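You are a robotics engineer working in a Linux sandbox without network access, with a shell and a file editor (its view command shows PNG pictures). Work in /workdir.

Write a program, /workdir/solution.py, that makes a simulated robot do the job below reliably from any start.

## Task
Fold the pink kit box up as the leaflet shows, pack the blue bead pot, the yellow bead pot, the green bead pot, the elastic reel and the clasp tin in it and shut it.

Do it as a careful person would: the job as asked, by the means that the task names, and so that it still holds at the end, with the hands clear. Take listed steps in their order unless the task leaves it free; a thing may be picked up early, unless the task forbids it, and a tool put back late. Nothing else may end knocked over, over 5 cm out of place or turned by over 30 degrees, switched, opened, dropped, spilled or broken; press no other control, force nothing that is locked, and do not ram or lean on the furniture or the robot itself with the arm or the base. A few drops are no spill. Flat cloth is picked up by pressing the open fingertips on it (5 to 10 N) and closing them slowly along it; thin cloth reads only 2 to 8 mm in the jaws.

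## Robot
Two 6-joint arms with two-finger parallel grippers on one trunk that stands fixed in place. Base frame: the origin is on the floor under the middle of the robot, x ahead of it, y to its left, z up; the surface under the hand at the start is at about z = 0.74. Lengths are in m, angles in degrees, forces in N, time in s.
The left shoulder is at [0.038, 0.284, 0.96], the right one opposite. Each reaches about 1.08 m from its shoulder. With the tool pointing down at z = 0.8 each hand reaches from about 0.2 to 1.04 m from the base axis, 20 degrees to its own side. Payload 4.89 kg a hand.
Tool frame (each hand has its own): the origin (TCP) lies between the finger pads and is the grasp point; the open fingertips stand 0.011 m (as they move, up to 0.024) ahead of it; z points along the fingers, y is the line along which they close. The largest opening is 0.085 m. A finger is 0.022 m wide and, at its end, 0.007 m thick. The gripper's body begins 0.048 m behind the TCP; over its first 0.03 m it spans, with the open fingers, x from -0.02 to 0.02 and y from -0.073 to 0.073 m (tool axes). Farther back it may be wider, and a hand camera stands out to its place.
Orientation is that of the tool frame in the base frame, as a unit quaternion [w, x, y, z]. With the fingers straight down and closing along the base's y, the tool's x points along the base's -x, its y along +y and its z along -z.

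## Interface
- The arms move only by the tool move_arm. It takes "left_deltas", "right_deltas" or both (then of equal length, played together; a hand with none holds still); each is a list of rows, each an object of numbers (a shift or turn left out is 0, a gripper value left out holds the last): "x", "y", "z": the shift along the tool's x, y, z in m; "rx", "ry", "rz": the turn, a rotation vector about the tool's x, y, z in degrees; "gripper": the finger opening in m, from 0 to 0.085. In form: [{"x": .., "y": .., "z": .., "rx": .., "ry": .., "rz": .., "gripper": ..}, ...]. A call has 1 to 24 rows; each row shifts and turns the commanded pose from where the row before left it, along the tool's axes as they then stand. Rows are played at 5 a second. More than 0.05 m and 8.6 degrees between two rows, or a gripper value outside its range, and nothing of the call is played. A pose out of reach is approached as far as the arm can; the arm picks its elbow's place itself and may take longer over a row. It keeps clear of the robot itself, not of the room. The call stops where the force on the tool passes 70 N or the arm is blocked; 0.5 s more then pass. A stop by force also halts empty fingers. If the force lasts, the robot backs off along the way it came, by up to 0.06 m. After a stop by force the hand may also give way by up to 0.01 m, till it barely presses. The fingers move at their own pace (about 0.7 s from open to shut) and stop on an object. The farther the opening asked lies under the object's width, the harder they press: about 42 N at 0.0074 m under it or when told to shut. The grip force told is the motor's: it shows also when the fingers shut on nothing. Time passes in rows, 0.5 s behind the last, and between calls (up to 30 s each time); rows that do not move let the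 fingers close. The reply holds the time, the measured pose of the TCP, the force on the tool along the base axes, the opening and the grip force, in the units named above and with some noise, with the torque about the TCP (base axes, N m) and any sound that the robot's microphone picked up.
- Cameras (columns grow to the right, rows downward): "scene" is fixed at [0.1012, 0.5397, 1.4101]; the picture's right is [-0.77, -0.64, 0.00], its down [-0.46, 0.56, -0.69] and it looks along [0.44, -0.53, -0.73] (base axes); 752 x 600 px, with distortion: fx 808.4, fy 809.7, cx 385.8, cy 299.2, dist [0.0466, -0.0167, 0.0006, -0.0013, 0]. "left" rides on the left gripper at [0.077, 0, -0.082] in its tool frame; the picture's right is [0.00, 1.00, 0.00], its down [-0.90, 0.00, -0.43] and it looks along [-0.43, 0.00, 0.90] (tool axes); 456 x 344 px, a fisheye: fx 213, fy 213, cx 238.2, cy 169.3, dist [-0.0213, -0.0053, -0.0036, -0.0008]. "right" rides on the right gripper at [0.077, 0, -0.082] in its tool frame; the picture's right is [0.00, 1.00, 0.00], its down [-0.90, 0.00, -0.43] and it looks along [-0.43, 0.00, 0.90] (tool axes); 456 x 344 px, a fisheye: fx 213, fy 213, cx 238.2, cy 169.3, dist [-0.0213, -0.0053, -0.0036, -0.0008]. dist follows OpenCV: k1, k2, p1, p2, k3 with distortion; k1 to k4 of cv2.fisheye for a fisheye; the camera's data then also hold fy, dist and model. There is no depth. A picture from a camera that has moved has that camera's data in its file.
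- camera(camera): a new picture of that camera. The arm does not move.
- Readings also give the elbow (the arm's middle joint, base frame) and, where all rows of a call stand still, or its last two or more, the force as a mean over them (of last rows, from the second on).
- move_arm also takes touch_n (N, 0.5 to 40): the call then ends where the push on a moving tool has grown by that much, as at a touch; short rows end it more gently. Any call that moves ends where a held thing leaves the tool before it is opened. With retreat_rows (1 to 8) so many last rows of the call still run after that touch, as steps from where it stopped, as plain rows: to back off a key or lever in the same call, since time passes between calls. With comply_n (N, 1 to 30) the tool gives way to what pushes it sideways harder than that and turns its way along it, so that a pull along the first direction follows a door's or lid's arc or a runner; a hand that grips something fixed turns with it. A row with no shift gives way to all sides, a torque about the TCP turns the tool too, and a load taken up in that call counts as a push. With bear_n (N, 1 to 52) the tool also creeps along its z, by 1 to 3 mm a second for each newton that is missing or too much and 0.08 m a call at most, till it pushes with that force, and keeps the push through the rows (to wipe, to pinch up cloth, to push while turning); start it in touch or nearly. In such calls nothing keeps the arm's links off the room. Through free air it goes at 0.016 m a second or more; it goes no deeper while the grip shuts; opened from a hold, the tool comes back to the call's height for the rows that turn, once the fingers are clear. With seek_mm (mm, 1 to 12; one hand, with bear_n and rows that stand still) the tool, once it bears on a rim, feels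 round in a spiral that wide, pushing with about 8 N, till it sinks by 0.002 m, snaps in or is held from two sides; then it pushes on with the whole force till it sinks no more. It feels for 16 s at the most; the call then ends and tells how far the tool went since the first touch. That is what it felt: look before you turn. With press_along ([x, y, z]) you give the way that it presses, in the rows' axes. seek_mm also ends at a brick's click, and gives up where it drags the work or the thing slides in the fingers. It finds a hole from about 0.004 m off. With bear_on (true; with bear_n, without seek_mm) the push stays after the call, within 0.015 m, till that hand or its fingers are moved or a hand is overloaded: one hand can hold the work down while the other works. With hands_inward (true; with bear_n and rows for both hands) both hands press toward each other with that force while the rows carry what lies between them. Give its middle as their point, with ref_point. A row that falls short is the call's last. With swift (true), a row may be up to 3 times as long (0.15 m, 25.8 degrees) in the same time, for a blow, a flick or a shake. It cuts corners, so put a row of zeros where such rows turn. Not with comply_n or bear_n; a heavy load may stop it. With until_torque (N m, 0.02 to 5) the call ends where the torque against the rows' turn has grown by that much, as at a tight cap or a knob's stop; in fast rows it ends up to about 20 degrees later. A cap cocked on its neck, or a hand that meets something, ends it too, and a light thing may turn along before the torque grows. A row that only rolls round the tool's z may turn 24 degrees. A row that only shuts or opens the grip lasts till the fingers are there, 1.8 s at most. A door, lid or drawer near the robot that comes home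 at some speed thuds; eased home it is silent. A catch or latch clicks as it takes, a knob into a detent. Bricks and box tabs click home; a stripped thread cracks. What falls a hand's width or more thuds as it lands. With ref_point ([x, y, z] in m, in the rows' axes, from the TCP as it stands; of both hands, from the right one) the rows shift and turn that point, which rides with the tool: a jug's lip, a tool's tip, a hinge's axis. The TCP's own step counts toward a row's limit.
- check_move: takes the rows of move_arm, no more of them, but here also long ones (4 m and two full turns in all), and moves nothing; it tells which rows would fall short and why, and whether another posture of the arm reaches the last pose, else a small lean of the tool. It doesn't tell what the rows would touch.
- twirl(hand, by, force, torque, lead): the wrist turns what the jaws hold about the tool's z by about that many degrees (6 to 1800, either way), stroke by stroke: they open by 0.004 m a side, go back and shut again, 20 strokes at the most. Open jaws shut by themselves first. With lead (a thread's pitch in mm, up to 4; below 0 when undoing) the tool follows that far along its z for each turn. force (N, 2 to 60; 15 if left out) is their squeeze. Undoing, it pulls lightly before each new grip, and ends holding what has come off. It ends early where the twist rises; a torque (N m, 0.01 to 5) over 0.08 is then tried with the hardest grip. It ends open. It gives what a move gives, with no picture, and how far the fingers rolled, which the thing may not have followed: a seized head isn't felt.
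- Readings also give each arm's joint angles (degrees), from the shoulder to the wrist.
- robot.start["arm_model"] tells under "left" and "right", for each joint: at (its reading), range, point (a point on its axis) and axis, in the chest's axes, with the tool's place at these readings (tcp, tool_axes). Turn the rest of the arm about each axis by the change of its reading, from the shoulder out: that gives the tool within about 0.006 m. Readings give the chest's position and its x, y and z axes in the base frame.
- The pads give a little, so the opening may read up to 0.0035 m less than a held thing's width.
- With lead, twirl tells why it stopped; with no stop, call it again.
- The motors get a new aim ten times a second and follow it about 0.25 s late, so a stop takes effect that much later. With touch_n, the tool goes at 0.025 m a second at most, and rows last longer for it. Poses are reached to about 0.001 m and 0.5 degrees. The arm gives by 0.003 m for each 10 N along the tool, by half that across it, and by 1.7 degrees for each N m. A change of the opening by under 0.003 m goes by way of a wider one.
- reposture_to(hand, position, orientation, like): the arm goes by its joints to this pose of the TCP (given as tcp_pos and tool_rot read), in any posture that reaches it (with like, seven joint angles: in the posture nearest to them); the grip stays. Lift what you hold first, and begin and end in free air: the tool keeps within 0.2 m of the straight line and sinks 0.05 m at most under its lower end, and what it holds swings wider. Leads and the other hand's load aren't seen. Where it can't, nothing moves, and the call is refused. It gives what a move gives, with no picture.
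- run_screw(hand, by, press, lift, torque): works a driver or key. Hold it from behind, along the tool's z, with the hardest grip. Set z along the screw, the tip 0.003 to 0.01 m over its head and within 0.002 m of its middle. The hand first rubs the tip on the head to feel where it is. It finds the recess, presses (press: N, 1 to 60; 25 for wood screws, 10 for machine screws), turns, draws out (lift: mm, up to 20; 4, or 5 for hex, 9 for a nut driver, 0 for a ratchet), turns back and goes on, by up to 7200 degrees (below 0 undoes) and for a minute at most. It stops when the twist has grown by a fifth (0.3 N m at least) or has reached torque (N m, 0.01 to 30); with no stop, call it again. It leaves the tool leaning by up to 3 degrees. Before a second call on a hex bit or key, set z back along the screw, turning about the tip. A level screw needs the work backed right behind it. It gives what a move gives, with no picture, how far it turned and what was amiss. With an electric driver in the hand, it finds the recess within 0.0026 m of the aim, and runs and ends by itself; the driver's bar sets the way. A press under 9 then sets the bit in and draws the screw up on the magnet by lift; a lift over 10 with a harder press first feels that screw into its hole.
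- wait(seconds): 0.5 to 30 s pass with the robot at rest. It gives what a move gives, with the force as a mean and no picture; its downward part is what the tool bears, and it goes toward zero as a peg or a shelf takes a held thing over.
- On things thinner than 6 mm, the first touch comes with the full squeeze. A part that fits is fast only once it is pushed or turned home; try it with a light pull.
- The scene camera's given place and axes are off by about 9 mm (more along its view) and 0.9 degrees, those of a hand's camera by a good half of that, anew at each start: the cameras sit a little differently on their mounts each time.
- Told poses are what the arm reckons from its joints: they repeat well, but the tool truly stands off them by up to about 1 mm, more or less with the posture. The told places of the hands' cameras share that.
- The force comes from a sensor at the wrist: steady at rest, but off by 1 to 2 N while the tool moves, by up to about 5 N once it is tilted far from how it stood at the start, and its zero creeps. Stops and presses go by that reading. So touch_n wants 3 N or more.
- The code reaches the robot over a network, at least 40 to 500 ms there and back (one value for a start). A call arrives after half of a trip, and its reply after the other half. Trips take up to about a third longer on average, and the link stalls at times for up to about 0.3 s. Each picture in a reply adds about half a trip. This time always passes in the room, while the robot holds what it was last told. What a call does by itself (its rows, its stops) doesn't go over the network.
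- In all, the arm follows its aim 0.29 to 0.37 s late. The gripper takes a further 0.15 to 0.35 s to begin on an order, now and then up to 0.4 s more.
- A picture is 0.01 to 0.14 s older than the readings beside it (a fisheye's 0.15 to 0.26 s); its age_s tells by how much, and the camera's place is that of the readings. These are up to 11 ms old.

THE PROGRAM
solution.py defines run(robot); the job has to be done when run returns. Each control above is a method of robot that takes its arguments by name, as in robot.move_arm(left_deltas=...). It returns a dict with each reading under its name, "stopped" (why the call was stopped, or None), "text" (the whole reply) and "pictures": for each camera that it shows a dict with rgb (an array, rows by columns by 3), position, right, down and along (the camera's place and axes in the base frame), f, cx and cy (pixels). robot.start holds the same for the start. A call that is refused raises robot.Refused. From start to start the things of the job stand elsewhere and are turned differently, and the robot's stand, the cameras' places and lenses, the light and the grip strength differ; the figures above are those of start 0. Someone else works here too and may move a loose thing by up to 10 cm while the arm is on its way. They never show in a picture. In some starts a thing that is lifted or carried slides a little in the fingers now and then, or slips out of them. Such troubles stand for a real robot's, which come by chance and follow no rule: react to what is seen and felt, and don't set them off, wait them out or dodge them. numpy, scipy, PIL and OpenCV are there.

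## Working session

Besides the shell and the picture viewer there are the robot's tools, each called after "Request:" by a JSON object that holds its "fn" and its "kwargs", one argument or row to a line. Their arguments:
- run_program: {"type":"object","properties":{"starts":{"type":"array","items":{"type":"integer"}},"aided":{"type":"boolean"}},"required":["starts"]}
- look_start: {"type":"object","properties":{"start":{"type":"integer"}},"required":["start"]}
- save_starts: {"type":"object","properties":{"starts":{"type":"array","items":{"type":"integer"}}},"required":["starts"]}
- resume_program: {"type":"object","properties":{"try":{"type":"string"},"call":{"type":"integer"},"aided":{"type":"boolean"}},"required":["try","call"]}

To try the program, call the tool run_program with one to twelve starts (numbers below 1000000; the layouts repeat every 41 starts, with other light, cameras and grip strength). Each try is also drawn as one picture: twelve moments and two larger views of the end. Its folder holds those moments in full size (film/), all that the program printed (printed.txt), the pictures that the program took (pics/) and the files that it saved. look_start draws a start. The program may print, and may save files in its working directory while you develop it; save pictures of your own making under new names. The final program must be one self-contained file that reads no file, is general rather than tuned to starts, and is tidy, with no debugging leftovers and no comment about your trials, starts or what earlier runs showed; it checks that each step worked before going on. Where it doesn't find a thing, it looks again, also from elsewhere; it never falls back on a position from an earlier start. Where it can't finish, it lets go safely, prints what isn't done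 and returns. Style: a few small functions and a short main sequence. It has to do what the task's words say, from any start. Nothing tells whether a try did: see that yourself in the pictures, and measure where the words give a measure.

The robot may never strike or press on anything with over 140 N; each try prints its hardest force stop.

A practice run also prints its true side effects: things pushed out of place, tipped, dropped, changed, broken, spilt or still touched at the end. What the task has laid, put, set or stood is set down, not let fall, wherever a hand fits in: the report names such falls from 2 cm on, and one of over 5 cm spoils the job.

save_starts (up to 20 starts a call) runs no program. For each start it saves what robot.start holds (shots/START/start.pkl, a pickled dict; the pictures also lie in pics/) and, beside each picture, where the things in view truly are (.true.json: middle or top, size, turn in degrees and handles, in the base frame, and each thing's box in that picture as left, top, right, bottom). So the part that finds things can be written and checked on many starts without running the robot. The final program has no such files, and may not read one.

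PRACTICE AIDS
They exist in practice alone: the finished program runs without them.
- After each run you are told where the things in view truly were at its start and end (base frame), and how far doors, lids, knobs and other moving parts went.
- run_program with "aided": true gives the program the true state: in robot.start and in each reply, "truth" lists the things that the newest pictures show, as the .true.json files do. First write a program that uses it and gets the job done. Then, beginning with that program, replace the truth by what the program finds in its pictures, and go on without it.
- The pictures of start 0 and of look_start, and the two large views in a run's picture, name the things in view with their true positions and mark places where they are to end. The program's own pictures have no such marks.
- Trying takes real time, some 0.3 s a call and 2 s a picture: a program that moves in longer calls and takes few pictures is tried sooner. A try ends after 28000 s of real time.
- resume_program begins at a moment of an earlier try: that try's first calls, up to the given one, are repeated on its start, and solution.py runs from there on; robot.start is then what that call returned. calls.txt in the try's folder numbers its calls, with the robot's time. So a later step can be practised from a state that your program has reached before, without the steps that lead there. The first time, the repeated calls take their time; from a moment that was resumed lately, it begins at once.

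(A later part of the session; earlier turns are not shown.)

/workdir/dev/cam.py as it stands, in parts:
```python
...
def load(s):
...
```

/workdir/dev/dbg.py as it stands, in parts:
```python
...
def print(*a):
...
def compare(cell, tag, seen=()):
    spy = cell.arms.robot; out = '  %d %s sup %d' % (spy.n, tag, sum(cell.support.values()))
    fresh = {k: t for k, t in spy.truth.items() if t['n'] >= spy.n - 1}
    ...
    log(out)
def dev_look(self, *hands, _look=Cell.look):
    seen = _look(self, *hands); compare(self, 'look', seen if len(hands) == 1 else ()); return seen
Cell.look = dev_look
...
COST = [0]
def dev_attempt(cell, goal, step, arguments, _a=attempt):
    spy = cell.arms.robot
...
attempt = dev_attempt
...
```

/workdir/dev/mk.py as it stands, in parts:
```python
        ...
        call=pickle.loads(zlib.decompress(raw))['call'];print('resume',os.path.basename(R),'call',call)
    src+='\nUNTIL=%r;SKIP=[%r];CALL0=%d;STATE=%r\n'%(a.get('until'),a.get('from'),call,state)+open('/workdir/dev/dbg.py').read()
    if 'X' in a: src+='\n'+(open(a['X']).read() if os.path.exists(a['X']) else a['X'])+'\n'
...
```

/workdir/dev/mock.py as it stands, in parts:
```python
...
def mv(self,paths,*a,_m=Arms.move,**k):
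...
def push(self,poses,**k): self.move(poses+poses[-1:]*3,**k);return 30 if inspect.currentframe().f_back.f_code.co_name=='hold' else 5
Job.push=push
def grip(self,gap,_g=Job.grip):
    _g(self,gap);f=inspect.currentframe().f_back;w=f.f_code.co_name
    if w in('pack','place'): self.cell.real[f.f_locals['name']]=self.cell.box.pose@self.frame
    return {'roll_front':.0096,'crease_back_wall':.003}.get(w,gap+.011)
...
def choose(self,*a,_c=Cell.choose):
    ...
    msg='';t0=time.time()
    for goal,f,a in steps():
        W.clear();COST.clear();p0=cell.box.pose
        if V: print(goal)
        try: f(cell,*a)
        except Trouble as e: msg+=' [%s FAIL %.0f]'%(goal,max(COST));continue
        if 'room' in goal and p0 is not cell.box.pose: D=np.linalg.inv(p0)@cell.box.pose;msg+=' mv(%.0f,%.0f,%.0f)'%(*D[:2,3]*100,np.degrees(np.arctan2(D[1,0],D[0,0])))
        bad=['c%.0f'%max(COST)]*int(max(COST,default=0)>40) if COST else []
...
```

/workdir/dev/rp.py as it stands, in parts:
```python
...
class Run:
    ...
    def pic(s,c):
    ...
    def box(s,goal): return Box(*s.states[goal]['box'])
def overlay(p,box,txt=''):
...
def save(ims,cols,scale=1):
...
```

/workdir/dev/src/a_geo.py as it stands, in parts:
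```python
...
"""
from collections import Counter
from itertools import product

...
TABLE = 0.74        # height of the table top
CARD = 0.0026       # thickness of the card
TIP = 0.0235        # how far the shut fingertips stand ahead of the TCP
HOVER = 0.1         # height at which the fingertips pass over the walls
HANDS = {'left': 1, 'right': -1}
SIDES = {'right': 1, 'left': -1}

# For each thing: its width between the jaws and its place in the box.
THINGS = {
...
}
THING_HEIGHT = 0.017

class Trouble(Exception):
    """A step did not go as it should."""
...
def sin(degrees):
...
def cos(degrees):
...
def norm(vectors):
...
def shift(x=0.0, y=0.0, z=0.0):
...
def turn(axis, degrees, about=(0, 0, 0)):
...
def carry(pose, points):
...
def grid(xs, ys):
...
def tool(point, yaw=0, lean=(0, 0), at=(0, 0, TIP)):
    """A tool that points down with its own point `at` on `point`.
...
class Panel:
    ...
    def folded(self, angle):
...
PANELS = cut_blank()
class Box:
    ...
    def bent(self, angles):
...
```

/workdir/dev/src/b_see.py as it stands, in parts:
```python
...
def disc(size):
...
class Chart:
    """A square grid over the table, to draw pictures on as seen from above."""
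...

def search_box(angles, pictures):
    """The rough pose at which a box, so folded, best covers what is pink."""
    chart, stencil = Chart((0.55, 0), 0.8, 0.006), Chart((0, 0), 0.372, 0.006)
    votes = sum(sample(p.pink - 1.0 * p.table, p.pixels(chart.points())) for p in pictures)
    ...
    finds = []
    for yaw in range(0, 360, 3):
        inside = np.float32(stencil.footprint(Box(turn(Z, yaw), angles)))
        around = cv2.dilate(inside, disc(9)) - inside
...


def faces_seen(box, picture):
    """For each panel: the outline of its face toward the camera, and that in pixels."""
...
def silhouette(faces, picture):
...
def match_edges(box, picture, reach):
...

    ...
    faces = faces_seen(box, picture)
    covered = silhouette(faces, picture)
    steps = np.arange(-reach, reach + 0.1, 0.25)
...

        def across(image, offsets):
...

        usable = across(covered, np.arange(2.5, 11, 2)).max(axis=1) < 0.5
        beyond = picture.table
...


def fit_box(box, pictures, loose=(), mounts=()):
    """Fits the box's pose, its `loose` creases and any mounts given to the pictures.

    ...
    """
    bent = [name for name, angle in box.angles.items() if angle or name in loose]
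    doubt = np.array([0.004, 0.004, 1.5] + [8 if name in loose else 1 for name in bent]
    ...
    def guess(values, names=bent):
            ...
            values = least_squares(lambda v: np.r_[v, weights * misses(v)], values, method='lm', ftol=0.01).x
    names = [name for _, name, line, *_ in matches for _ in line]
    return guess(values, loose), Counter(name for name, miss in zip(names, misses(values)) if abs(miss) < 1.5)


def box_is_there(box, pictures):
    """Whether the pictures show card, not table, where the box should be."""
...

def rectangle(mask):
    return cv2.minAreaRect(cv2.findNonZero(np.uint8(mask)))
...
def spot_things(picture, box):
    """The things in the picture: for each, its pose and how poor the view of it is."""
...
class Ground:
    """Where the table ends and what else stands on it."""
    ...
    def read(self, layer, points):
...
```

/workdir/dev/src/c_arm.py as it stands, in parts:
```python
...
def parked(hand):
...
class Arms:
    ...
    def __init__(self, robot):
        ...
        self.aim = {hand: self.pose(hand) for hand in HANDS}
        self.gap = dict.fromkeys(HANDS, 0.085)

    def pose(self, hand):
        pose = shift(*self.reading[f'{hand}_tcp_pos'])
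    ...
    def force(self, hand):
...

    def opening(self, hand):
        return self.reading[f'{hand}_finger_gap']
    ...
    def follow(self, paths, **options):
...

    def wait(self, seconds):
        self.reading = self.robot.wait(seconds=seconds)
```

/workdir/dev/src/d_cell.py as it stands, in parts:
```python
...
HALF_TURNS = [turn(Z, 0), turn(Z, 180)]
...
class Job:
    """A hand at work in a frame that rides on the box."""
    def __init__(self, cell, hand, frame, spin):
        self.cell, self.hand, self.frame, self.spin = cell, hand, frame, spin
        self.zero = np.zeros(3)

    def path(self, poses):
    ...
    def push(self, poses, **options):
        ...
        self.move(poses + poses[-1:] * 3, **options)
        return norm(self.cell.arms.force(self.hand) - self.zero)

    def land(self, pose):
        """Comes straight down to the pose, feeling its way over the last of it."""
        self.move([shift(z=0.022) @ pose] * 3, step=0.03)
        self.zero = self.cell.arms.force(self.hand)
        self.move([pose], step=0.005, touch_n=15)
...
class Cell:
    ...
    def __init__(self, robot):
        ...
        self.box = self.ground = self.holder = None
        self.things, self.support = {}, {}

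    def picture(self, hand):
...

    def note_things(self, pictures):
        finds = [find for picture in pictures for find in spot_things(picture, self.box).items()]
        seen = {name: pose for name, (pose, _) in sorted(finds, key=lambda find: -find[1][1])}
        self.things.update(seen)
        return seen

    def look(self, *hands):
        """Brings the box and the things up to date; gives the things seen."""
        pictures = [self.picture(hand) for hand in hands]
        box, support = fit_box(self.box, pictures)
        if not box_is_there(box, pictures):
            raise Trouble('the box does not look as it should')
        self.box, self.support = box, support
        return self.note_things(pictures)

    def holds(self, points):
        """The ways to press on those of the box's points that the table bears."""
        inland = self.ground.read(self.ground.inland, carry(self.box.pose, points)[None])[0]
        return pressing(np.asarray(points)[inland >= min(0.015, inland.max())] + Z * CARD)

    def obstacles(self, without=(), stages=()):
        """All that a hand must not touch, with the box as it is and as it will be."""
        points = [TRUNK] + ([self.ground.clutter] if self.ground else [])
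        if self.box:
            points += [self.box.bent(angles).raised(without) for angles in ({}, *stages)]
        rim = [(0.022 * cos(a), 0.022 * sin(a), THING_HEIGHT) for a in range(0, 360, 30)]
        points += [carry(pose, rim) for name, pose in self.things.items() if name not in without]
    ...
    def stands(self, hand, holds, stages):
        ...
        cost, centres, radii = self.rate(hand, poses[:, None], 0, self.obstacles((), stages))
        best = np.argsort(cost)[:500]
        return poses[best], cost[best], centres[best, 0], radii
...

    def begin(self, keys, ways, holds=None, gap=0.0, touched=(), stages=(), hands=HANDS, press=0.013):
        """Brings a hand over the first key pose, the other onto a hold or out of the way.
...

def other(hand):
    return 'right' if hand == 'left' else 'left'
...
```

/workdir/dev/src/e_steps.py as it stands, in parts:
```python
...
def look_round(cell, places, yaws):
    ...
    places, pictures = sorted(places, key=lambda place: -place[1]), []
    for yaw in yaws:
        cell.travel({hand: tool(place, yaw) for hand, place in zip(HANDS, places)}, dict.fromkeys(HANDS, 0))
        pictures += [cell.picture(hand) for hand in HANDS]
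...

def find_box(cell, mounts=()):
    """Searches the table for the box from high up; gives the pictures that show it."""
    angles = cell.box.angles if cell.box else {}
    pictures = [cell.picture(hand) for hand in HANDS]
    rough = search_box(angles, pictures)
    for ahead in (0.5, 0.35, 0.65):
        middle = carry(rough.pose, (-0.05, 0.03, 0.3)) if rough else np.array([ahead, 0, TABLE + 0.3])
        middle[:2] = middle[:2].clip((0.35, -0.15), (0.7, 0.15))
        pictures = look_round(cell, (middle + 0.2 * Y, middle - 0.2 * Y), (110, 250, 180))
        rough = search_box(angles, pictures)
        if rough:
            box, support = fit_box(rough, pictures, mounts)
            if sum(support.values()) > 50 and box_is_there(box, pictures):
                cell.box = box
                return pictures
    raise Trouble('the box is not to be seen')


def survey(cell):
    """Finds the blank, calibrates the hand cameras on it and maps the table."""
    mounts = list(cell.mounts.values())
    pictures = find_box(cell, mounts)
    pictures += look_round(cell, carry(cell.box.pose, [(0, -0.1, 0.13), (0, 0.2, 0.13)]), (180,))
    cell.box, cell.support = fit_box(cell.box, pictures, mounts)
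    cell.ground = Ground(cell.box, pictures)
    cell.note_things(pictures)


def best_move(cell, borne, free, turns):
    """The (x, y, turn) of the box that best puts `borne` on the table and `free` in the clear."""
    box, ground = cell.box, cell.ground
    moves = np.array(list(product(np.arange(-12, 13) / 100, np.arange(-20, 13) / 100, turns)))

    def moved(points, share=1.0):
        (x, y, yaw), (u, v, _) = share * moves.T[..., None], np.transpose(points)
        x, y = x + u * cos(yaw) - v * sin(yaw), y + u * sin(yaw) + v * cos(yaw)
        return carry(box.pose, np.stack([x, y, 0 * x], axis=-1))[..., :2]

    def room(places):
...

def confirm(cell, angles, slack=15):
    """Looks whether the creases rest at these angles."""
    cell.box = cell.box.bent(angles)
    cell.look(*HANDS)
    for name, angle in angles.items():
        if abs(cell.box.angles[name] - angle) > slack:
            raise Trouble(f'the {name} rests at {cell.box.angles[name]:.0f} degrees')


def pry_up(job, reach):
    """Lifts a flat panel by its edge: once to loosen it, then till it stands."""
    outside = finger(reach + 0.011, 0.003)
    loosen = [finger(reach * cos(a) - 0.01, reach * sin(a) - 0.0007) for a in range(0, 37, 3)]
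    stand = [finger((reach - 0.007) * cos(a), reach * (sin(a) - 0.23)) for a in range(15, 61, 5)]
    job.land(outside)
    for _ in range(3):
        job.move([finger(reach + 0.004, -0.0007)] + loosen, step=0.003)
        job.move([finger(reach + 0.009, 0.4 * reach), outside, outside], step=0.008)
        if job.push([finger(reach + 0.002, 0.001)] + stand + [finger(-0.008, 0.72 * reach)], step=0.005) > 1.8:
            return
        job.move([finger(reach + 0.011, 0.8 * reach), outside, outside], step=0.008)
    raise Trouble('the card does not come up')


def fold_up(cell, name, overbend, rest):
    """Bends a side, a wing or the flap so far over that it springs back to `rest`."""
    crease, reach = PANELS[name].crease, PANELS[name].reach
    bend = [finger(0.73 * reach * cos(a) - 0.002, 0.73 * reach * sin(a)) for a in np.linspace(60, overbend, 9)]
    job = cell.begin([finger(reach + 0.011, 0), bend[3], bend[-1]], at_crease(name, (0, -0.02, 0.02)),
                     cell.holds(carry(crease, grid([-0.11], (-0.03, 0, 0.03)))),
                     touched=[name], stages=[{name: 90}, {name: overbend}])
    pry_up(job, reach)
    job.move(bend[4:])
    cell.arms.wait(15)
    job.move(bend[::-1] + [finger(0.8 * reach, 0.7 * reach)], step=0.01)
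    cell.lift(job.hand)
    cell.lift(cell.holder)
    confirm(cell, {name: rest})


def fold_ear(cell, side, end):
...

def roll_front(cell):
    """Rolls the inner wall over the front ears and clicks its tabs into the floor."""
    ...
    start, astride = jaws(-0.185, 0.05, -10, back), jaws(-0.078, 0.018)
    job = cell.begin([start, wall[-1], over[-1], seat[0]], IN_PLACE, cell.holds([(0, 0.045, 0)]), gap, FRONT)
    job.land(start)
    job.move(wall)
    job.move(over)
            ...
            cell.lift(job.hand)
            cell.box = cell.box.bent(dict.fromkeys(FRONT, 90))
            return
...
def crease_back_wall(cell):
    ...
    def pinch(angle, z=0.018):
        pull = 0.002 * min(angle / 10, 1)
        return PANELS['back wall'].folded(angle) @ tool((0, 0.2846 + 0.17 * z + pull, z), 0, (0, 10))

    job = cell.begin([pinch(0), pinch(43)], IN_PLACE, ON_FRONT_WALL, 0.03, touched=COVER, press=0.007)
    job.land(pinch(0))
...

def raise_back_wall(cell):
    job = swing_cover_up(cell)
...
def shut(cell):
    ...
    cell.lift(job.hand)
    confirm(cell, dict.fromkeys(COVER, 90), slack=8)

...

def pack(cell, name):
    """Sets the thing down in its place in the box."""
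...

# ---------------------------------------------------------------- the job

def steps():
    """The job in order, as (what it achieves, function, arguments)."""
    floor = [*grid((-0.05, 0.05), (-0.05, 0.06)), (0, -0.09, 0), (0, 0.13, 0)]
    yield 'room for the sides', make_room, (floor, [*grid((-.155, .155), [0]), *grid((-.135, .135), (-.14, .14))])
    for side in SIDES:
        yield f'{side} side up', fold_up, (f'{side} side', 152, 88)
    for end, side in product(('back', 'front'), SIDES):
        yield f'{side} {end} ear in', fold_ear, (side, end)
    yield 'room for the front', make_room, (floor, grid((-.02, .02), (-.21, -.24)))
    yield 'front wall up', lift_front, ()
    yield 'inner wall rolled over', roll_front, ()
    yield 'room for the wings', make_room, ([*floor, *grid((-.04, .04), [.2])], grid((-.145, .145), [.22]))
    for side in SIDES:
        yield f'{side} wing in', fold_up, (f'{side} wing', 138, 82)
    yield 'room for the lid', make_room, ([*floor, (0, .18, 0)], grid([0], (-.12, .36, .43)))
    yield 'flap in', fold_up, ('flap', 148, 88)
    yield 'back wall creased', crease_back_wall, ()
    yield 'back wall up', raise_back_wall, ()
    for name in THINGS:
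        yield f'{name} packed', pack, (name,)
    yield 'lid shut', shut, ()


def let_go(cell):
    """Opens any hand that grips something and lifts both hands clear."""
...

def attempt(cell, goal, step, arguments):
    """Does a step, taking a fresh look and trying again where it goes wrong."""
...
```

```bash
cd /workdir && R=$(ls -d runs/042*); grep -n -E "pry_up|lift_front|crease" $R/moves.txt | cut -c1-150 | head -90
```

```text
14:29 56.6 fold_up>pry_up>land l5 F[0.3 0.1 0.1] g0.0000 r0 F[-6.8 -3.1 31.6] g0.0000
15:30 58.8 fold_up>pry_up>land l5 F[-0.4 -0.3  0.4] g0.0000 r0 F[-7.2 -2.9 31.2] g0.0000
16:31 63.9 fold_up>pry_up l20 F[-14.8   5.5   4.7] g0.0000 r0 F[ 2.7 -3.2 28.5] g0.0000
17:32 66.6 fold_up>pry_up l8 F[-0.3 -0.2  0.2] g0.0000 r0 F[ 1.9 -3.2 28.9] g0.0000
18:33 72.3 fold_up>pry_up>push l23 F[-4.9  1.4  0.7] g0.0000 r0 F[ 2.2 -2.8 28.3] g0.0000
28:47 116.1 fold_up>pry_up>land l0 F[-4.1  2.7 29.3] g0.0000 r5 F[-0.1  0.3  0.8] g0.0000
29:48 118.2 fold_up>pry_up>land l0 F[-4.1  2.5 29. ] g0.0000 r5 F[-0.6  0.4  0.7] g0.0000
30:49 123.3 fold_up>pry_up l0 F[-6.8  3.2 30.8] g0.0000 r20 F[12.2 -7.5  5.7] g0.0000
31:50 126.0 fold_up>pry_up l0 F[-6.7  3.  30.5] g0.0000 r8 F[-0.5  0.2  0.6] g0.0000
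32:51 131.7 fold_up>pry_up>push l0 F[-6.7  2.8 30.7] g0.0000 r23 F[ 4.2  0.1 -1.2] g0.0000
77:114 300.4 lift_front>begin>lift l0 F[-0.4  0.   0.8] g0.0000 r4 F[-1.1  0.  -0.3] g0.0000
78:115 303.3 lift_front>begin>travel l8 F[ 0.3 -0.7  0.3] g0.0000 r8 F[-0.9 -0.1  0.8] g0.0000
82:121 314.0 lift_front>land l5 F[-0.5 -0.5  0.5] g0.0000 r0 F[-7.4 -5.3 36. ] g0.0000
83:122 316.1 lift_front>land l5 F[-0.3 -0.3 -0.4] g0.0000 r0 F[-7.1 -5.2 36.2] g0.0000
84:123 319.2 lift_front l10 F[ 2.1 13.   0.1] g0.0000 r0 F[-6.7 -5.7 36.1] g0.0000
85:124 324.7 lift_front>push l22 F[0.1 4.1 1.8] g0.0000 r0 F[-6.4 -5.6 35.9] g0.0000
86:125 327.9 lift_front l10 F[-0.1 -0.1 -0.2] g0.0000 r0 F[-6.1 -5.  35.8] g0.0000
87:126 330.8 lift_front l9 F[-0.2 -0.5  0.1] g0.0000 r0 F[-5.8 -4.8 35.6] g0.0000
92:141 360.8 lift_front>begin>travel l17 F[ 0.  -0.2  0.2] g0.0000 r17 F[-0.6 -0.3  0. ] g0.0000
96:147 371.7 lift_front>land l5 F[-0.7 -0.6  0. ] g0.0000 r0 F[-4.8 -1.9 28.1] g0.0000
97:148 373.8 lift_front>land l5 F[-0.2 -0.4  0.7] g0.0000 r0 F[-4.3 -1.8 27.5] g0.0000
98:149 376.8 lift_front l9 F[1.4 3.2 1. ] g0.0000 r0 F[-4.5 -2.  27.9] g0.0000
99:150 382.3 lift_front>push l22 F[ 0.6  0.2 -0.3] g0.0000 r0 F[-4.1 -1.8 27.7] g0.0000
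100:151 385.4 lift_front l10 F[0.7 1.  1.1] g0.0000 r0 F[-4.1 -2.  27.7] g0.0000
101:152 388.3 lift_front l9 F[ 0.  -0.8 -0.3] g0.0000 r0 F[-4.  -2.1 27.7] g0.0000
133:193 482.0 fold_up>pry_up>land l0 F[-7.9  5.7 25.3] g0.0000 r5 F[-0.2  0.2  0.9] g0.0000
134:194 484.1 fold_up>pry_up>land l0 F[-7.5  5.6 25. ] g0.0000 r5 F[-0.5  0.   0.9] g0.0000
135:195 486.7 fold_up>pry_up l0 F[0.  0.7 3.8] g0.0000 r20 F[0.  0.1 1.2] g0.0000
144:214 525.8 fold_up>pry_up>land l5 F[-0.3 -0.5  0.5] g0.0000 r0 F[-7.8  0.8 39.1] g0.0000
145:215 527.9 fold_up>pry_up>land l5 F[-0.7 -0.6  0.4] g0.0000 r0 F[-7.7  0.6 38.8] g0.0000
146:216 533.0 fold_up>pry_up l20 F[-16.    9.3   4.7] g0.0000 r0 F[ 2.4 -2.5 36.1] g0.0000
147:217 535.5 fold_up>pry_up l7 F[-0.5 -1.4  0.6] g0.0000 r0 F[ 2.1 -1.8 36.6] g0.0000
148:218 541.2 fold_up>pry_up>push l23 F[-5.9 -0.2  1.2] g0.0000 r0 F[ 2.2 -1.7 36.7] g0.0000
158:232 584.8 fold_up>pry_up>land l0 F[-4.   5.5 29.2] g0.0000 r5 F[0.1 0.4 0.7] g0.0000
159:233 587.0 fold_up>pry_up>land l0 F[-3.9  5.3 29.4] g0.0000 r5 F[0.1 0.1 0.6] g0.0000
160:234 592.1 fold_up>pry_up l0 F[-8.7  6.5 30.5] g0.0000 r20 F[15.  -8.5  8.1] g0.0000
161:235 594.6 fold_up>pry_up l0 F[-8.2  6.1 30.3] g0.0000 r7 F[-0.1  0.2  0.7] g0.0000
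162:236 600.3 fold_up>pry_up>push l0 F[-8.2  5.9 30.2] g0.0000 r23 F[ 4.9 -0.8 -1. ] g0.0000
176:262 667.9 fold_up>pry_up>land l0 F[-5.8  2.9 29.6] g0.0000 r5 F[0.  0.1 0.8] g0.0000
177:263 670.0 fold_up>pry_up>land l0 F[-5.9  3.3 29.6] g0.0000 r5 F[0.3 0.  1.2] g0.0000
178:264 675.1 fold_up>pry_up l0 F[-5.3  3.1 29.4] g0.0000 r20 F[ 0.  -0.3  0.1] g0.0000
179:265 677.6 fold_up>pry_up l0 F[-5.2  3.4 29.5] g0.0000 r7 F[0.2 0.2 0.8] g0.0000
180:266 683.3 fold_up>pry_up>push l0 F[-5.1  3.3 29.4] g0.0000 r23 F[ 1.8 -0.4  0.5] g0.0000
181:267 687.0 fold_up>pry_up l0 F[-5.1  3.4 29. ] g0.0000 r13 F[-0.3 -0.5  0.4] g0.0000
182:268 692.1 fold_up>pry_up l0 F[-5.   2.8 29. ] g0.0000 r20 F[-0.1  0.2  0.1] g0.0000
183:269 694.7 fold_up>pry_up l0 F[-5.   2.8 28.8] g0.0000 r7 F[-0.3  0.1  0.9] g0.0000
184:270 700.4 fold_up>pry_up>push l0 F[-4.9  2.5 28.4] g0.0000 r23 F[ 1.5 -1.5  0.3] g0.0000
199:292 758.9 fold_up>pry_up>land l0 F[-2.5  4.6 28.6] g0.0000 r5 F[0.3 0.3 0.8] g0.0000
200:293 761.0 fold_up>pry_up>land l0 F[-2.1  4.3 28.7] g0.0000 r5 F[ 0.3 -0.2  0.6] g0.0000
201:294 766.0 fold_up>pry_up l0 F[-0.7 10.6 28.1] g0.0000 r20 F[ -2.6 -16.7   9.6] g0.0000
202:295 768.5 fold_up>pry_up l0 F[-0.6  9.9 28.8] g0.0000 r7 F[0.1 0.1 1. ] g0.0000
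203:296 774.2 fold_up>pry_up>push l0 F[-0.2  9.6 28.6] g0.0000 r23 F[-0.4 -3.6 -0.2] g0.0000
209:304 805.4 crease_back_wall>begin>travel l15 F[-0.6 -0.9  1. ] g0.0000 r15 F[ 0.2 -0.2  0.7] g0.0300
213:318 832.2 crease_back_wall>begin>travel l15 F[-0.9 -0.4  0.9] g0.0000 r15 F[-0.2 -0.6  0.7] g0.0300
217:324 842.6 crease_back_wall>land l0 F[-5.   0.1 17.7] g0.0000 r5 F[-0.1 -0.4  0.9] g0.0300
218:325 844.6 crease_back_wall>land l0 F[-4.5  0.2 17.8] g0.0000 r5 F[ 0.4 -0.4  0.9] g0.0300
219:326 846.6 crease_back_wall>grip l0 F[-4.2  0.3 17.8] g0.0000 r1 F[ 0.4 -0.2  1.3] g0.0031
220:327 849.7 crease_back_wall l0 F[-2.6  0.9 17.1] g0.0000 r10 F[ 1.7 -2.2  1.6] g0.0031
221:328 852.0 crease_back_wall l0 F[-2.   1.7 16.6] g0.0000 r6 F[ 1.6  2.2 -0.1] g0.0031
222:329 853.9 crease_back_wall>grip l0 F[-2.2 -0.8 17.1] g0.0000 r1 F[ 0.2 -0.1  0.6] g0.0400
223:330 855.6 crease_back_wall l0 F[-1.8 -0.7 16.5] g0.0000 r3 F[ 0.1 -0.5  0.6] g0.0400
```

```bash
cd /workdir && cat > /tmp/t.py <<'E'
exec(open('/workdir/dev/rp.py').read())
r=Run('042');st=r.states['right wing in'];b=r.box('right wing in')
g=Ground.__new__(Ground);g.__dict__.update(st['ground']);g.chart=Chart.__new__(Chart);g.chart.__dict__.update(st['chart'])
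P=carry(b.pose,[(x,.222,0) for x in (.07,.09,.10,.1135,.125,.14,.16)])
print(g.read(g.inland,P[None])*1e3, g.read(g.room,P[None])*1e3)
print([c for c in r.files if 185<c<210])
cs=[c for c in r.files if 185<c<200]
save([overlay(r.pic(c),b,str(c)) for c in cs],2,.8)
E
python3 /tmp/t.py; ls runs/042*/film | head -20; grep -E "^ *19[3-7]" runs/042*/calls.txt | cut -c1-200
```

```text
[[ 63.   43.6  33.9  20.9   9.8  -9.7 -28.9]] [[398.1 417.1 426.6 439.4 449.8 452.3 454.4]]
[209, 207, 206, 204, 203, 201, 200, 198, 197, 189, 188, 186]
00_0s.png
01_39s.png
02_64s.png
03_118s.png
04_158s.png
05_227s.png
06_288s.png
07_405s.png
08_501s.png
09_692s.png
10_819s.png
11_940s.png
193 482.0 s move_arm
194 484.1 s move_arm
195 486.7 s move_arm
196 488.6 s move_arm
197 489.0 s camera
```

View /workdir/dev/m.png

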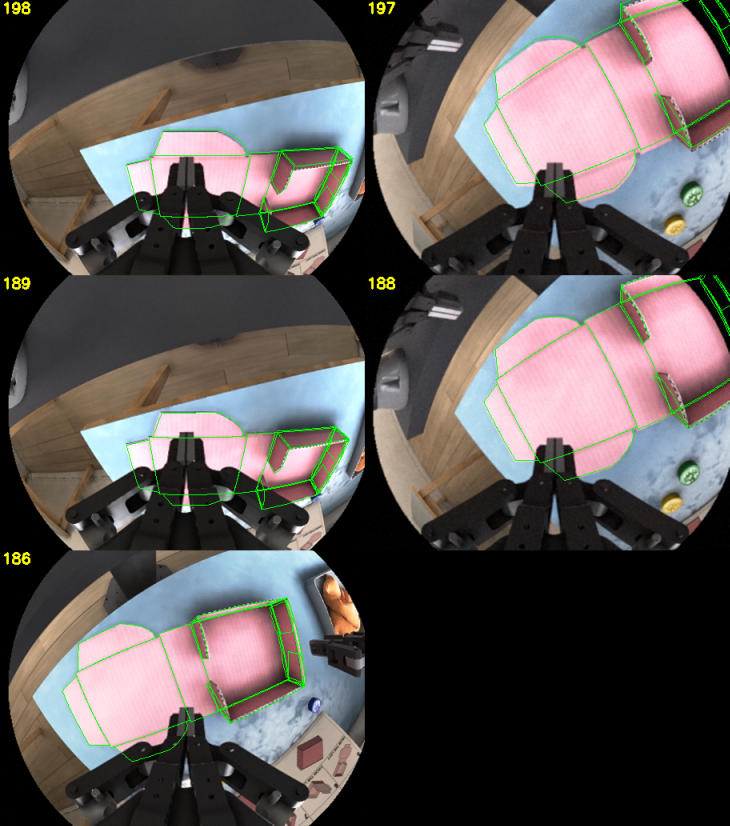

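```bash
cd /workdir && cp -r dev/src dev/src_042 && cat > /tmp/ed.py <<'E'
import re
def sub(path, old, new, count=1):
    s=open(path).read(); assert s.count(old)>=1, (path, old[:60]); assert count!=1 or s.count(old)==1,(path,old[:60],s.count(old))
    open(path,'w').write(s.replace(old,new))
def block(path, start, end, new):
    s=open(path).read(); i=s.index(start); j=s.index(end,i+1) if end else len(s)
    open(path,'w').write(s[:i]+new+s[j:])
A,B,C,D,E=['/workdir/dev/src/%s.py'%n for n in ('a_geo','b_see','c_arm','d_cell','e_steps')]
E
cat > /tmp/e1.py <<'EOF'
exec(open('/tmp/ed.py').read())
block(A,"# For each thing: its width","THING_HEIGHT",'''# For each thing: its width between the jaws and its width across them.
THINGS = {
    'blue bead pot': (0.037, 0.037),
    'yellow bead pot': (0.037, 0.037),
    'green bead pot': (0.037, 0.037),
    'elastic reel': (0.044, 0.044),
    'clasp tin': (0.051, 0.035),
}
''')
block(B,"def search_box","    chart, stencil",'''def search_box(angles, yaws, pictures):
    """The rough pose at which a box, so folded, best covers what is pink."""
''')
sub(B,"for yaw in range(0, 360, 3):\n        inside","for yaw in yaws:\n        inside")
block(B,"def box_is_there","def rectangle",'''def covered(box, pictures):
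    """How many pixels show card, and how many table, where the box should be."""
    insides = [cv2.erode(silhouette(faces_seen(box, p), p), disc(7)) > 0 for p in pictures]
    return np.sum([(p.pink[inside].sum(), p.table[inside].sum()) for p, inside in zip(pictures, insides)], axis=0)


def track_box(box, pictures, loose=(), mounts=()):
    """Fits the box, trying its loose creases at other angles too; None if it is not there."""
    box = fit_box(box, pictures, loose, mounts)
    for name in loose:
        rivals = [box] + [box.bent({name: angle}) for angle in range(0, 151, 10)]
        scores = [covered(rival, pictures) @ (1, -1) + 400 * (rival is box) for rival in rivals]
        if np.argmax(scores):
            box = fit_box(rivals[np.argmax(scores)], pictures, loose)
    card, table = covered(box, pictures)
    return box if table <= 0.04 * card else None


''')
block(B,'    """Fits the box\'s pose, its','    bent = [name','''    """Fits the box's pose, its `loose` creases and any mounts given to the pictures."""
''')
block(B,"    names = [name for _, name, line","def covered",'''    return guess(values, loose)


''')
sub(B,"    covered = silhouette(faces, picture)","    inside = silhouette(faces, picture)")
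sub(B,"across(covered,","across(inside,")
sub(A,"from collections import Counter\n","")

block(D,"    def land(self, pose):","    def grip",'''    def land(self, pose):
        self.cell.arms.land({self.hand: self.path([pose])[0]})

''')
sub(D,"        self.zero = np.zeros(3)\n","")
sub(D,"return norm(self.cell.arms.force(self.hand) - self.zero)","return self.cell.arms.load(self.hand)")
sub(C,"        self.gap = dict.fromkeys(HANDS, 0.085)\n","        self.gap = dict.fromkeys(HANDS, 0.085)\n        self.tare = dict.fromkeys(HANDS, 0.0)\n")
sub(C,"    def opening(self",'''    def load(self, hand):
        return norm(self.force(hand) - self.tare[hand])

    def opening(self''')
sub(C,"    def wait(self",'''    def land(self, poses):
        """Takes hands straight down to their poses, feeling their way over the last of it."""
        self.follow({hand: [shift(z=0.022) @ pose] * 3 for hand, pose in poses.items()}, step=0.03)
        self.tare.update({hand: self.force(hand) for hand in poses})
        self.follow({hand: [pose] for hand, pose in poses.items()}, step=0.005, touch_n=15)

    def wait(self''')
sub(D,"self.things, self.support = {}, {}","self.things, self.touched = {}, ()")
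block(D,"    def note_things","    def holds",'''    def note_things(self, pictures):
        """Keeps the best view of each thing, unless another is known to stand there."""
        finds = [find for picture in pictures for find in spot_things(picture, self.box).items()]
        seen = {}
        for name, (pose, _) in sorted(finds, key=lambda find: find[1][1]):
            if name not in seen and self.thing_at(pose[:3, 3], 0.02) in (name, None):
                seen[name] = self.things[name] = pose
        return seen

    def thing_at(self, place, within):
        return next((name for name, pose in self.things.items() if norm(pose[:3, 3] - place) < within), None)

    def look(self, *hands, loose=()):
        """Brings the box and the things up to date; gives the things seen."""
        pictures = [self.picture(hand) for hand in hands]
        box = track_box(self.box, pictures, loose)
        if not box:
            raise Trouble('the box does not look as it should')
        self.box = box
        return self.note_things(pictures)

    def inland(self, points):
        """How far from the table's edge these points of the box frame are."""
        return self.ground.read(self.ground.inland, carry(self.box.pose, points)[None])[0]

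''')
sub(D,"        inland = self.ground.read(self.ground.inland, carry(self.box.pose, points)[None])[0]\n        return pressing","        inland = self.inland(points)\n        return pressing")
sub(D,"        best = np.argsort(cost)[:500]","        cost[0] -= 3 * (hand == self.holder)\n        best = np.argsort(cost)[:500]")
block(D,"    def begin","def other",'''    def begin(self, keys, ways, holds=None, gap=0.0, touched=(), stages=(), hands=HANDS):
        """Brings a hand over the first key pose, the other over a hold or out of the way.

        A way is a frame on the box with a spin of the tool.  `touched` names what
        the working hand may touch, and `stages` the folds that the box will go through.
        """
        if self.holder and not self.still_holds(holds):
            self.lift(*HANDS)
        hand, way, stand = self.choose(keys, ways, holds, gap, touched, stages, hands)
        job, helper, self.touched = Job(self, hand, *way), other(hand), touched
        goals, gaps = {hand: lifted(job.path(keys)[0]), helper: lifted(stand)}, {hand: gap, helper: 0}
        if np.allclose(stand, self.arms.aim[helper]):
            del goals[helper]
        self.lift(*goals)
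        self.travel(goals, {hand: gaps[hand] for hand in goals if gaps[hand] != self.arms.gap[hand]})
        return job

    def begin_held(self, keys, ways, holds, press=0.013, **options):
        """Sets a hand down at the first key pose, with the other pressing on one of the holds."""
        job = self.begin(keys, ways, holds, **options)
        self.look(*HANDS)
        if self.holder:
            job.land(keys[0])
            return job
        helper, holds = other(job.hand), self.box.pose @ holds
        hold = holds[abs(holds - self.arms.aim[helper])[:, :2].sum(axis=(1, 2)).argmin()]
        self.arms.land({job.hand: job.path(keys)[0], helper: shift(z=0.004) @ hold})
        self.holder = helper
        self.arms.follow({helper: [shift(z=-press) @ hold] * 3}, step=0.004)
        if self.arms.load(helper) < 1200 * press:
            raise Trouble('the holding hand does not bear on the card')
        return job

    def still_holds(self, holds):
        """Whether the holding hand stands about where one of the holds is."""
        if holds is None:
            return False
        tips = (self.box.pose @ holds @ shift(z=TIP))[:, :3, 3]
        return norm(tips - carry(self.arms.aim[self.holder], Z * TIP)).min() < 0.02


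''')

block(E,"def find_box","def best_move",'''def find_box(cell, mounts=()):
    """Searches the table for the box from high up; gives the pictures that show it."""
    angles, yaws = {}, np.arange(0, 360, 3)
    if cell.box:
        angles, yaws = cell.box.angles, yaws[cell.box.pose[:2, 0] @ (cos(yaws), sin(yaws)) > cos(50)]
    rough = search_box(angles, yaws, [cell.picture(hand) for hand in HANDS])
    for ahead in (0.5, 0.35, 0.65):
        middle = carry(rough.pose, (-0.05, 0.03, 0.3)) if rough else np.array([ahead, 0, TABLE + 0.3])
        middle[:2] = middle[:2].clip((0.35, -0.15), (0.7, 0.15))
        pictures = look_round(cell, (middle + 0.2 * Y, middle - 0.2 * Y), (110, 250, 180))
        rough = search_box(angles, yaws, pictures)
        box = rough and track_box(rough, pictures, cell.touched, mounts)
        if box:
            cell.box = box
            return pictures
    raise Trouble('the box is not to be seen')


def find_box_again(cell):
    try:
        cell.look(*HANDS, loose=cell.touched)
    except Trouble:
        cell.note_things(find_box(cell))


def survey(cell):
    """Finds the blank, calibrates the hand cameras on it and maps the table."""
    mounts = list(cell.mounts.values())
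    pictures = find_box(cell, mounts)
    pictures += look_round(cell, carry(cell.box.pose, [(0, -0.1, 0.13), (0, 0.2, 0.13)]), (180,))
    box = track_box(cell.box, pictures, mounts=mounts)
    if not box:
        raise Trouble('the blank has moved')
    cell.box, cell.ground = box, Ground(box, pictures)
    cell.note_things(pictures)


''')
block(E,"def confirm","def roll_front",'''def confirm(cell, angles, slack=15):
    """Looks whether the creases rest at these angles."""
    cell.box = cell.box.bent(angles)
    cell.look(*HANDS, loose=list(angles))
    for name, angle in angles.items():
        if abs(cell.box.angles[name] - angle) > slack:
            raise Trouble(f'the {name} rests at {cell.box.angles[name]:.0f} degrees')


def pry_up(job, reach, low):
    """Lifts a flat panel by its edge: once to loosen it, then till it stands."""
    outside = finger(reach + 0.011, 0.003)
    stand = [finger((reach - 0.007) * cos(a), reach * (sin(a) - 0.23)) for a in range(15, 61, 5)]
    for bite, z in ((0.009, low), (0.01, -0.0007), (0.012, -0.001)):
        loosen = [finger(reach * cos(a) - bite, reach * sin(a) + z) for a in range(0, 37, 3)]
        job.move([finger(reach + 0.004, z)] + loosen, step=0.003)
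        job.move([finger(reach + 0.009, 0.4 * reach), outside, outside], step=0.008)
        if job.push([finger(reach + 0.002, 0.001)] + stand + [finger(-0.008, 0.72 * reach)], step=0.005) > 1.8:
            return
        job.move([finger(reach + 0.011, 0.8 * reach), outside, outside], step=0.008)
    raise Trouble('the card does not come up')


def fold_up(cell, name, overbend, dwell, rest):
    """Bends a side, a wing or the flap so far over that it springs back to `rest`."""
    crease, reach = PANELS[name].crease, PANELS[name].reach
    bend = [finger(0.73 * reach * cos(a) - 0.002, 0.73 * reach * sin(a)) for a in np.linspace(60, overbend, 9)]
    job = cell.begin_held([finger(reach + 0.011, 0.003), bend[3], bend[-1]], at_crease(name, (0, -0.02, 0.02)),
                          cell.holds(carry(crease, grid([-0.11], (-0.03, 0, 0.03)))),
                          touched=[name], stages=[{name: 90}, {name: overbend}])
    if cell.box.angles[name] < 50:
        on_table = cell.inland(carry(crease, [X * (reach + 0.04)]))[0] > 0
        pry_up(job, reach, -0.0007 if on_table else 0.0004)
    else:
        job.move([finger(reach, 0.6 * reach)] + bend[:4], step=0.008)
    job.move(bend[4:])
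    if dwell:
        cell.arms.wait(dwell)
    job.move(bend[::-1] + [finger(0.8 * reach, 0.7 * reach)], step=0.01)
    cell.lift(*HANDS)
    confirm(cell, {name: rest})


def fold_ear(cell, side, end):
    """Sweeps an ear round into the box, then nudges its side upright again."""
    name, sx, sy = f'{side} {end} ear', SIDES[side], 1 if end == 'back' else -1

    def orbit(angle, radius=0.046, z=0.011):
        place = sx * (0.08 - radius * sin(angle)), sy * (0.078 + radius * cos(angle)), z
        lean = sx * np.interp(angle, (-38, -5, 20, 90), (0, 12, 12, 0)), sy * np.interp(angle, (-20, 45), (0, 10))
        return tool(place, 90, lean)

    def nudge(x, z=0.035):
        return tool((sx * x, sy * 0.055, z), 90, (0, sy * 6))

    sweep = [orbit(a) for a in np.linspace(-20, 149, 16)]
    job = cell.begin_held([orbit(-38, 0.054), orbit(0), orbit(45), orbit(90), sweep[-1], nudge(0.087), nudge(0.112)],
                          [(shift(), turn(Z, spin)) for spin in range(0, 360, 30)],
                          cell.holds(grid((-0.025, 0, 0.025), [-sy * 0.035])), touched=[f'{side} side', name])
    job.move(sweep)
    job.move(sweep[:5:-1] + [orbit(45, z=HOVER)])
    if end == 'front':
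        job.move([nudge(0.112, 0.075)] * 2 + [nudge(0.112)] * 2 + [nudge(0.1)] + [nudge(0.087)] * 6
                 + [nudge(0.095), nudge(0.11), nudge(0.11, HOVER)], step=0.03)
    confirm(cell, {f'{side} side': 86, name: 88})


def lift_front(cell):
    """Lifts the whole front strip by its edge, once to loosen it, and creases it at the floor."""
    def arc(angles):
        return [finger(0.1005 * cos(a), (0.1005 + 0.004 * cos(a) - 0.005 * sin(a)) * sin(a) - 0.0007)
                for a in angles]

    outside = finger(0.1155, 0.003)
    job = cell.begin_held([outside, *arc((45, 90))], at_crease('front wall'), cell.holds([(0, 0.045, 0)]),
                          touched=FRONT)
    if cell.box.angles['front wall'] < 7:
        job.move([finger(0.1095, -0.0007), *arc((0, 1, 2, 3))], step=0.003)
        job.move(arc([*range(4, 33, 2), 28, 22, 16]) + [finger(0.1155, 0.025), finger(0.1155, 0.012), outside])
    job.move(arc([*range(3, 41, 2), *range(45, 91, 5)]), step=0.009)
    job.move([finger(0.0585, 0.09), finger(0.1085, 0.07), finger(0.1085, 0.12)], step=0.02)
    confirm(cell, {'front wall': 38, 'inner wall': 5}, slack=18)


''')
sub(E,'''    job = cell.begin([start, wall[-1], over[-1], seat[0]], IN_PLACE, cell.holds([(0, 0.045, 0)]), gap, FRONT)
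    job.land(start)
''','''    job = cell.begin_held([start, wall[-1], over[-1], seat[0]], IN_PLACE, cell.holds([(0, 0.045, 0)]),
                          gap=gap, touched=FRONT)
''')
sub(E,"cell.box = cell.box.bent(dict.fromkeys(FRONT, 90))","cell.box = cell.box.bent(dict(zip(FRONT, (89.5, 82, 97, 90, 90))))")
block(E,"    job = cell.begin([pinch(0)","def raise_back_wall",'''    job = cell.begin_held([pinch(max(cell.box.angles['back wall'], 0)), pinch(48)], IN_PLACE, ON_FRONT_WALL, 0.007,
                          gap=0.04, touched=COVER)
    if not 0.0007 < job.grip(0) < 0.008:
        raise Trouble('the fingers missed the flap')
    job.move([pinch(a) for a in (*np.linspace(max(cell.box.angles['back wall'], 3), 48, 11), *[48] * 12)])
    job.move([pinch(a) for a in range(45, 19, -5)])
    job.grip(0.04)
    job.move([pinch(20, 0.07), shift(z=0.03) @ pinch(20, 0.07)])
    confirm(cell, {'back wall': 22, 'flap': 72}, slack=13)


def hook(angle):
    """A finger under the far end of the lid, with the cover raised by this angle."""
    return finger(0.18 * cos(angle), 0.18 * sin(angle), np.interp(angle, (15, 80), (32, 10)))


def swing_cover_up(cell, then=()):
    """Hooks a finger under the lid and stands the back wall upright."""
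    swing = [hook(a) for a in np.linspace(np.clip(cell.box.angles['back wall'] - 20, 5.5, 30), 90, 20)]
    job = cell.begin_held([shift(0.05) @ swing[0], swing[10], swing[-1], *then], at_crease('back wall'),
                          ON_FRONT_WALL, 0.007, touched=COVER)
    job.move(swing[:1], step=0.008)
    job.move(swing)
    return job


''')
sub(E,'''        pull = 0.002 * min(angle / 10, 1)
        return PANELS['back wall'].folded(angle) @ tool((0, 0.2846 + 0.17 * z + pull, z), 0, (0, 10))''','''        pull, lean = 0.002 * min(angle / 10, 1), 14 + angle / 6
        return PANELS['back wall'].folded(angle) @ tool((0, 0.2846 + z * sin(lean) + pull, z * cos(lean)), 0, (0, lean))''')
sub(E,"    confirm(cell, dict.fromkeys(COVER, 90), slack=8)","    cell.box = cell.box.bent(dict.fromkeys(COVER, 88))\n    confirm(cell, {'back wall': 88, 'lid': 90}, slack=8)")
block(E,"def pack(cell","# ---------------------------------------------------------------- the job",'''def free_places(cell, depth):
    """Where in the box a thing may go: in the middle, or round what stands there."""
    middle = shift(0, 0.004, CARD)
    sides = [middle @ turn(Z, yaw) @ shift(0.025 + depth / 2) for yaw in range(0, 360, 90)]
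    for places in ([middle, middle @ turn(Z, 90)], sides):
        free = [place for place in places if not cell.thing_at((cell.box.pose @ place)[:3, 3], 0.019 + depth / 2)]
        if free:
            return free
    raise Trouble('there is no room left in the box')


def set_down(job, width):
    job.move([grasp(width, 0.025)] * 3, step=0.03)
    job.cell.arms.move({job.hand: job.path([grasp(width, 0)])}, step=0.003, touch_n=4)
    job.grip(width + 0.008)
    job.cell.lift(job.hand)


def pack(cell, name):
    """Carries the thing into the box; if that cannot be done, puts it back."""
    width, depth = THINGS[name]
    fetch = pick(cell, name)
    hand = fetch.hand
    try:
        ways = [(place @ half, fetch.spin) for place in free_places(cell, depth) for half in HALF_TURNS]
        job = cell.begin([grasp(width)], ways, gap=cell.arms.gap[hand], hands=[hand])
        cell.look(hand)
    except Trouble:
        cell.travel({hand: lifted(fetch.path([grasp(width)])[0])})
        set_down(fetch, width)
        raise
    if cell.arms.opening(hand) < width - 0.007:
        raise Trouble(f'the {name} has slipped out')
    set_down(job, width)
    seen = cell.look(hand).get(name)
    if seen is None or abs(np.linalg.inv(cell.box.pose) @ seen)[:2, 3].max() > 0.058:
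        raise Trouble(f'the {name} is not in the box')


''')
block(E,"def steps():","def let_go",'''def steps():
    """The job in order, as (what it achieves, the room it needs, function, arguments)."""
    floor = [*grid((-0.05, 0.05), (-0.05, 0.06)), (0, -0.09, 0), (0, 0.13, 0)]
    yield 'blank found', None, survey, ()
    room = floor, [*grid((-0.155, 0.155), [0]), *grid((-0.135, 0.135), (-0.14, 0.14))]
    for side in SIDES:
        yield f'{side} side up', room, fold_up, (f'{side} side', 152, 15, 88)
    for end, side in product(('back', 'front'), SIDES):
        yield f'{side} {end} ear in', room, fold_ear, (side, end)
    yield 'front wall up', (floor, grid((-0.02, 0.02), (-0.21, -0.24))), lift_front, ()
    yield 'inner wall rolled over', None, roll_front, ()
    room = [*floor, *grid((-0.04, 0.04), [0.2])], grid((-0.145, 0.145), [0.22])
    for side in SIDES:
        yield f'{side} wing in', room, fold_up, (f'{side} wing', 145, 0, 80)
    room = [*floor, (0, 0.18, 0)], grid([0], (-0.12, 0.36, 0.43))
    yield 'flap in', room, fold_up, ('flap', 141, 0, 77)
    yield 'back wall creased', None, crease_back_wall, ()
    yield 'back wall up', room, raise_back_wall, ()
    for name in THINGS:
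        yield f'{name} packed', None, pack, (name,)
    yield 'lid shut', None, shut, ()


''')
block(E,"def attempt",None,'''def attempt(cell, goal, room, step, arguments):
    """Does a step, taking a fresh look and trying again where it goes wrong."""
    for tries in range(3):
        try:
            if tries and cell.ground:
                find_box_again(cell)
            if room:
                make_room(cell, *room)
            step(cell, *arguments)
            return True
        except (Trouble, cell.arms.robot.Refused) as trouble:
            print(f'{goal}: {trouble}')
            let_go(cell)
    return False


def run(robot):
    cell = Cell(robot)
    to_do = list(steps())
    while to_do and attempt(cell, *to_do[0]):
        del to_do[0]
    cell.lift(*HANDS)
    cell.travel({hand: parked(hand) for hand in HANDS})
    print('Not done: ' + ', '.join(goal for goal, *_ in to_do) if to_do else 'The box is packed and shut.')
''')
G='/workdir/dev/dbg.py'
sub(G,"out = '  %d %s sup %d' % (spy.n, tag, sum(cell.support.values()))","out = '  %d %s' % (spy.n, tag)")
sub(G,"def dev_look(self, *hands, _look=Cell.look):\n    seen = _look(self, *hands);","def dev_look(self, *hands, _look=Cell.look, **k):\n    seen = _look(self, *hands, **k);")
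sub(G,"goal, step, arguments","goal, room, step, arguments",2)
M='/workdir/dev/mock.py'
sub(M,"for goal,f,a in steps():","for goal,room,f,a in list(steps())[1:]:")
sub(M,"        try: f(cell,*a)\n","        try:\n            if room: make_room(cell,*room)\n            f(cell,*a)\n")
sub(M,"if 'room' in goal and p0 is not cell.box.pose: D=np.linalg.inv(p0)@cell.box.pose;msg+=' mv(","if p0 is not cell.box.pose: D=np.linalg.inv(p0)@cell.box.pose;msg+=' '+''.join(w[0] for w in goal.split())+'(")
sub(M,"Job.push=push","Job.push=push\nArms.load=lambda s,h:30")
sub(M,"if w in('pack','place'): self.cell.real[f.f_locals['name']]=","if w=='set_down': self.cell.real[f.f_back.f_locals['name']]=")
EOF
python3 /tmp/e1.py && python3 dev/mk.py && python3 dev/mock.py 7 && cat dev/mockall.sh && time bash dev/mockall.sh | cut -c1-200
```

```text
7 TL yaw 170 x 0.42 t 566 cpu 16  rsu(3,2,0) rwi(-2,-5,-5) fi(-1,0,10)
export OMP_NUM_THREADS=1; cd /workdir; (python3 dev/mock.py $(seq 0 19) > /tmp/a.txt 2>&1 & python3 dev/mock.py $(seq 20 39) > /tmp/b.txt 2>&1; wait); cat /tmp/a.txt /tmp/b.txt | sed 's/ cpu [0-9]*//; s/ bead pot packed//g; s/right /R/g; s/left /L/g; s/ t [0-9]*//; s/ \[lid shut FAIL [0-9]*\]//; s/inner wall rolled over/roll/; s/back wall /bw/g; s/ ear in/ear/g' | cut -c1-260
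0 TL yaw 146 x 0.41  rsu(-1,4,0) rwi(-5,-4,-5) fi(5,-6,20) [bwup c105 sp-1]
1 TL yaw -180 x 0.34  rsu(-2,-2,0) rwi(-2,-3,-5) fi(0,0,5)
2 TL yaw 166 x 0.34  rsu(-3,7,0) rbei(-4,9,0) rwi(1,-9,5) fi(1,0,10) [clasp tin packed c175]
3  yaw 126 x 0.57  fi(1,-3,-5)
4 L yaw 111 x 0.62  rsu(4,3,0) fi(-1,-3,5)
5 TL yaw -178 x 0.33  rsu(-3,0,0) rwi(-3,-4,-10) fi(-1,0,5) [clasp tin packed c40]
6 L yaw 115 x 0.57  rsu(3,1,-0) fi(-2,-4,5)
7 TL yaw 170 x 0.42  rsu(3,2,0) rwi(-2,-5,-5) fi(-1,0,10)
8 L yaw 139 x 0.59  [bwup FAIL 1507] [clasp tin packed roll163]
9 TL yaw 167 x 0.39  fi(-1,-1,10)
10 L yaw 123 x 0.66  rsu(6,3,0) [yellow sp-9]
11  yaw 149 x 0.48  rsu(4,1,0) rwi(-2,-3,-5) fi(-2,-1,20)
12 TL yaw 174 x 0.41  rsu(2,9,-0) rwi(-1,-4,-0) fi(0,0,5)
13 TL yaw 171 x 0.34  rsu(-2,4,0) rbei(-1,2,0) rwi(-4,-6,-10) fi(4,3,20)
14 TL yaw 152 x 0.45  rsu(4,3,-0) fwu(-2,2,-0) rwi(-3,-2,5) fi(-3,-1,10)
15 TL yaw -170 x 0.41  rsu(6,8,-0) fwu(1,5,-0) [front wall up c47] rwi(-2,-7,-5)
16  yaw 127 x 0.64  [yellow c128] [clasp tin packed sp-4]
17 TL yaw -175 x 0.40  rsu(2,6,0) rwi(-2,-1,0)
18 TL yaw -173 x 0.34  rsu(-1,2,0) rwi(-4,-8,-15) fi(-1,0,5)
19 T yaw -158 x 0.40  fwu(-1,3,0)
20 TL yaw 157 x 0.37  rsu(-3,-3,-0) fwu(1,8,-0) rwi(-4,-15,-15) fi(-4,6,20)
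21 TL yaw 156 x 0.42  rsu(-2,8,-0) rwi(-6,1,-10) [Rwing in c48] fi(6,-5,20)
22 TL yaw -178 x 0.37  rwi(-4,-4,-5)
23 T yaw -165 x 0.46  rsu(2,-5,-0) rwi(0,-2,5)
24  yaw 142 x 0.72  rsu(12,4,-0) [bwup c51 sp3]
25 TL yaw -169 x 0.44  rsu(2,-3,0) rwi(-1,-6,5)
26 L yaw 134 x 0.60  [bwup FAIL 915]
27 TL yaw 178 x 0.37  rwi(-1,-3,-0)
28 TL yaw 172 x 0.36  rwi(-4,-7,-5) fi(-2,-1,5)
29 TL yaw 178 x 0.40  rsu(1,11,-0) rwi(0,-2,-5) fi(-1,0,5)
30 T yaw 169 x 0.43  rsu(3,3,-0) fi(-3,-1,5)
31 T yaw 166 x 0.43  fwu(-1,5,0) [front wall up c47] fi(-2,0,5)
32 TL yaw -179 x 0.42  rsu(2,2,-0) rwi(-2,-3,-0)
33 T yaw 178 x 0.39  rsu(2,7,-0) rwi(-2,-3,-5) fi(-1,0,5)
34 T yaw -174 x 0.33  rsu(-2,9,0) rwi(-1,-3,-5)
35 L yaw 133 x 0.62  rsu(2,1,0) [clasp tin packed c92 sp-0 roll172] [lid shut sp-0 roll172]
36 TL yaw -167 x 0.36  rsu(2,10,0) fwu(-2,4,0) [front wall up c48]
37 T yaw -11 x 0.50  rsu(-11,5,-0) fi(1,-3,15) [flap in sp-28]
38 TL yaw 171 x 0.32  rsu(-3,1,0) rbei(-2,-2,0) rwi(5,-20,10) fi(-1,3,-5)
39 L yaw 114 x 0.60  rsu(4,1,0) [Lbackear sp-2] fi(-1,-2,5)
real	5m6.399s
user	8m57.884s
sys	0m58.351s
```

```bash
cd /workdir && python3 dev/mk.py until='right side up'
```

```text
(no output)
```

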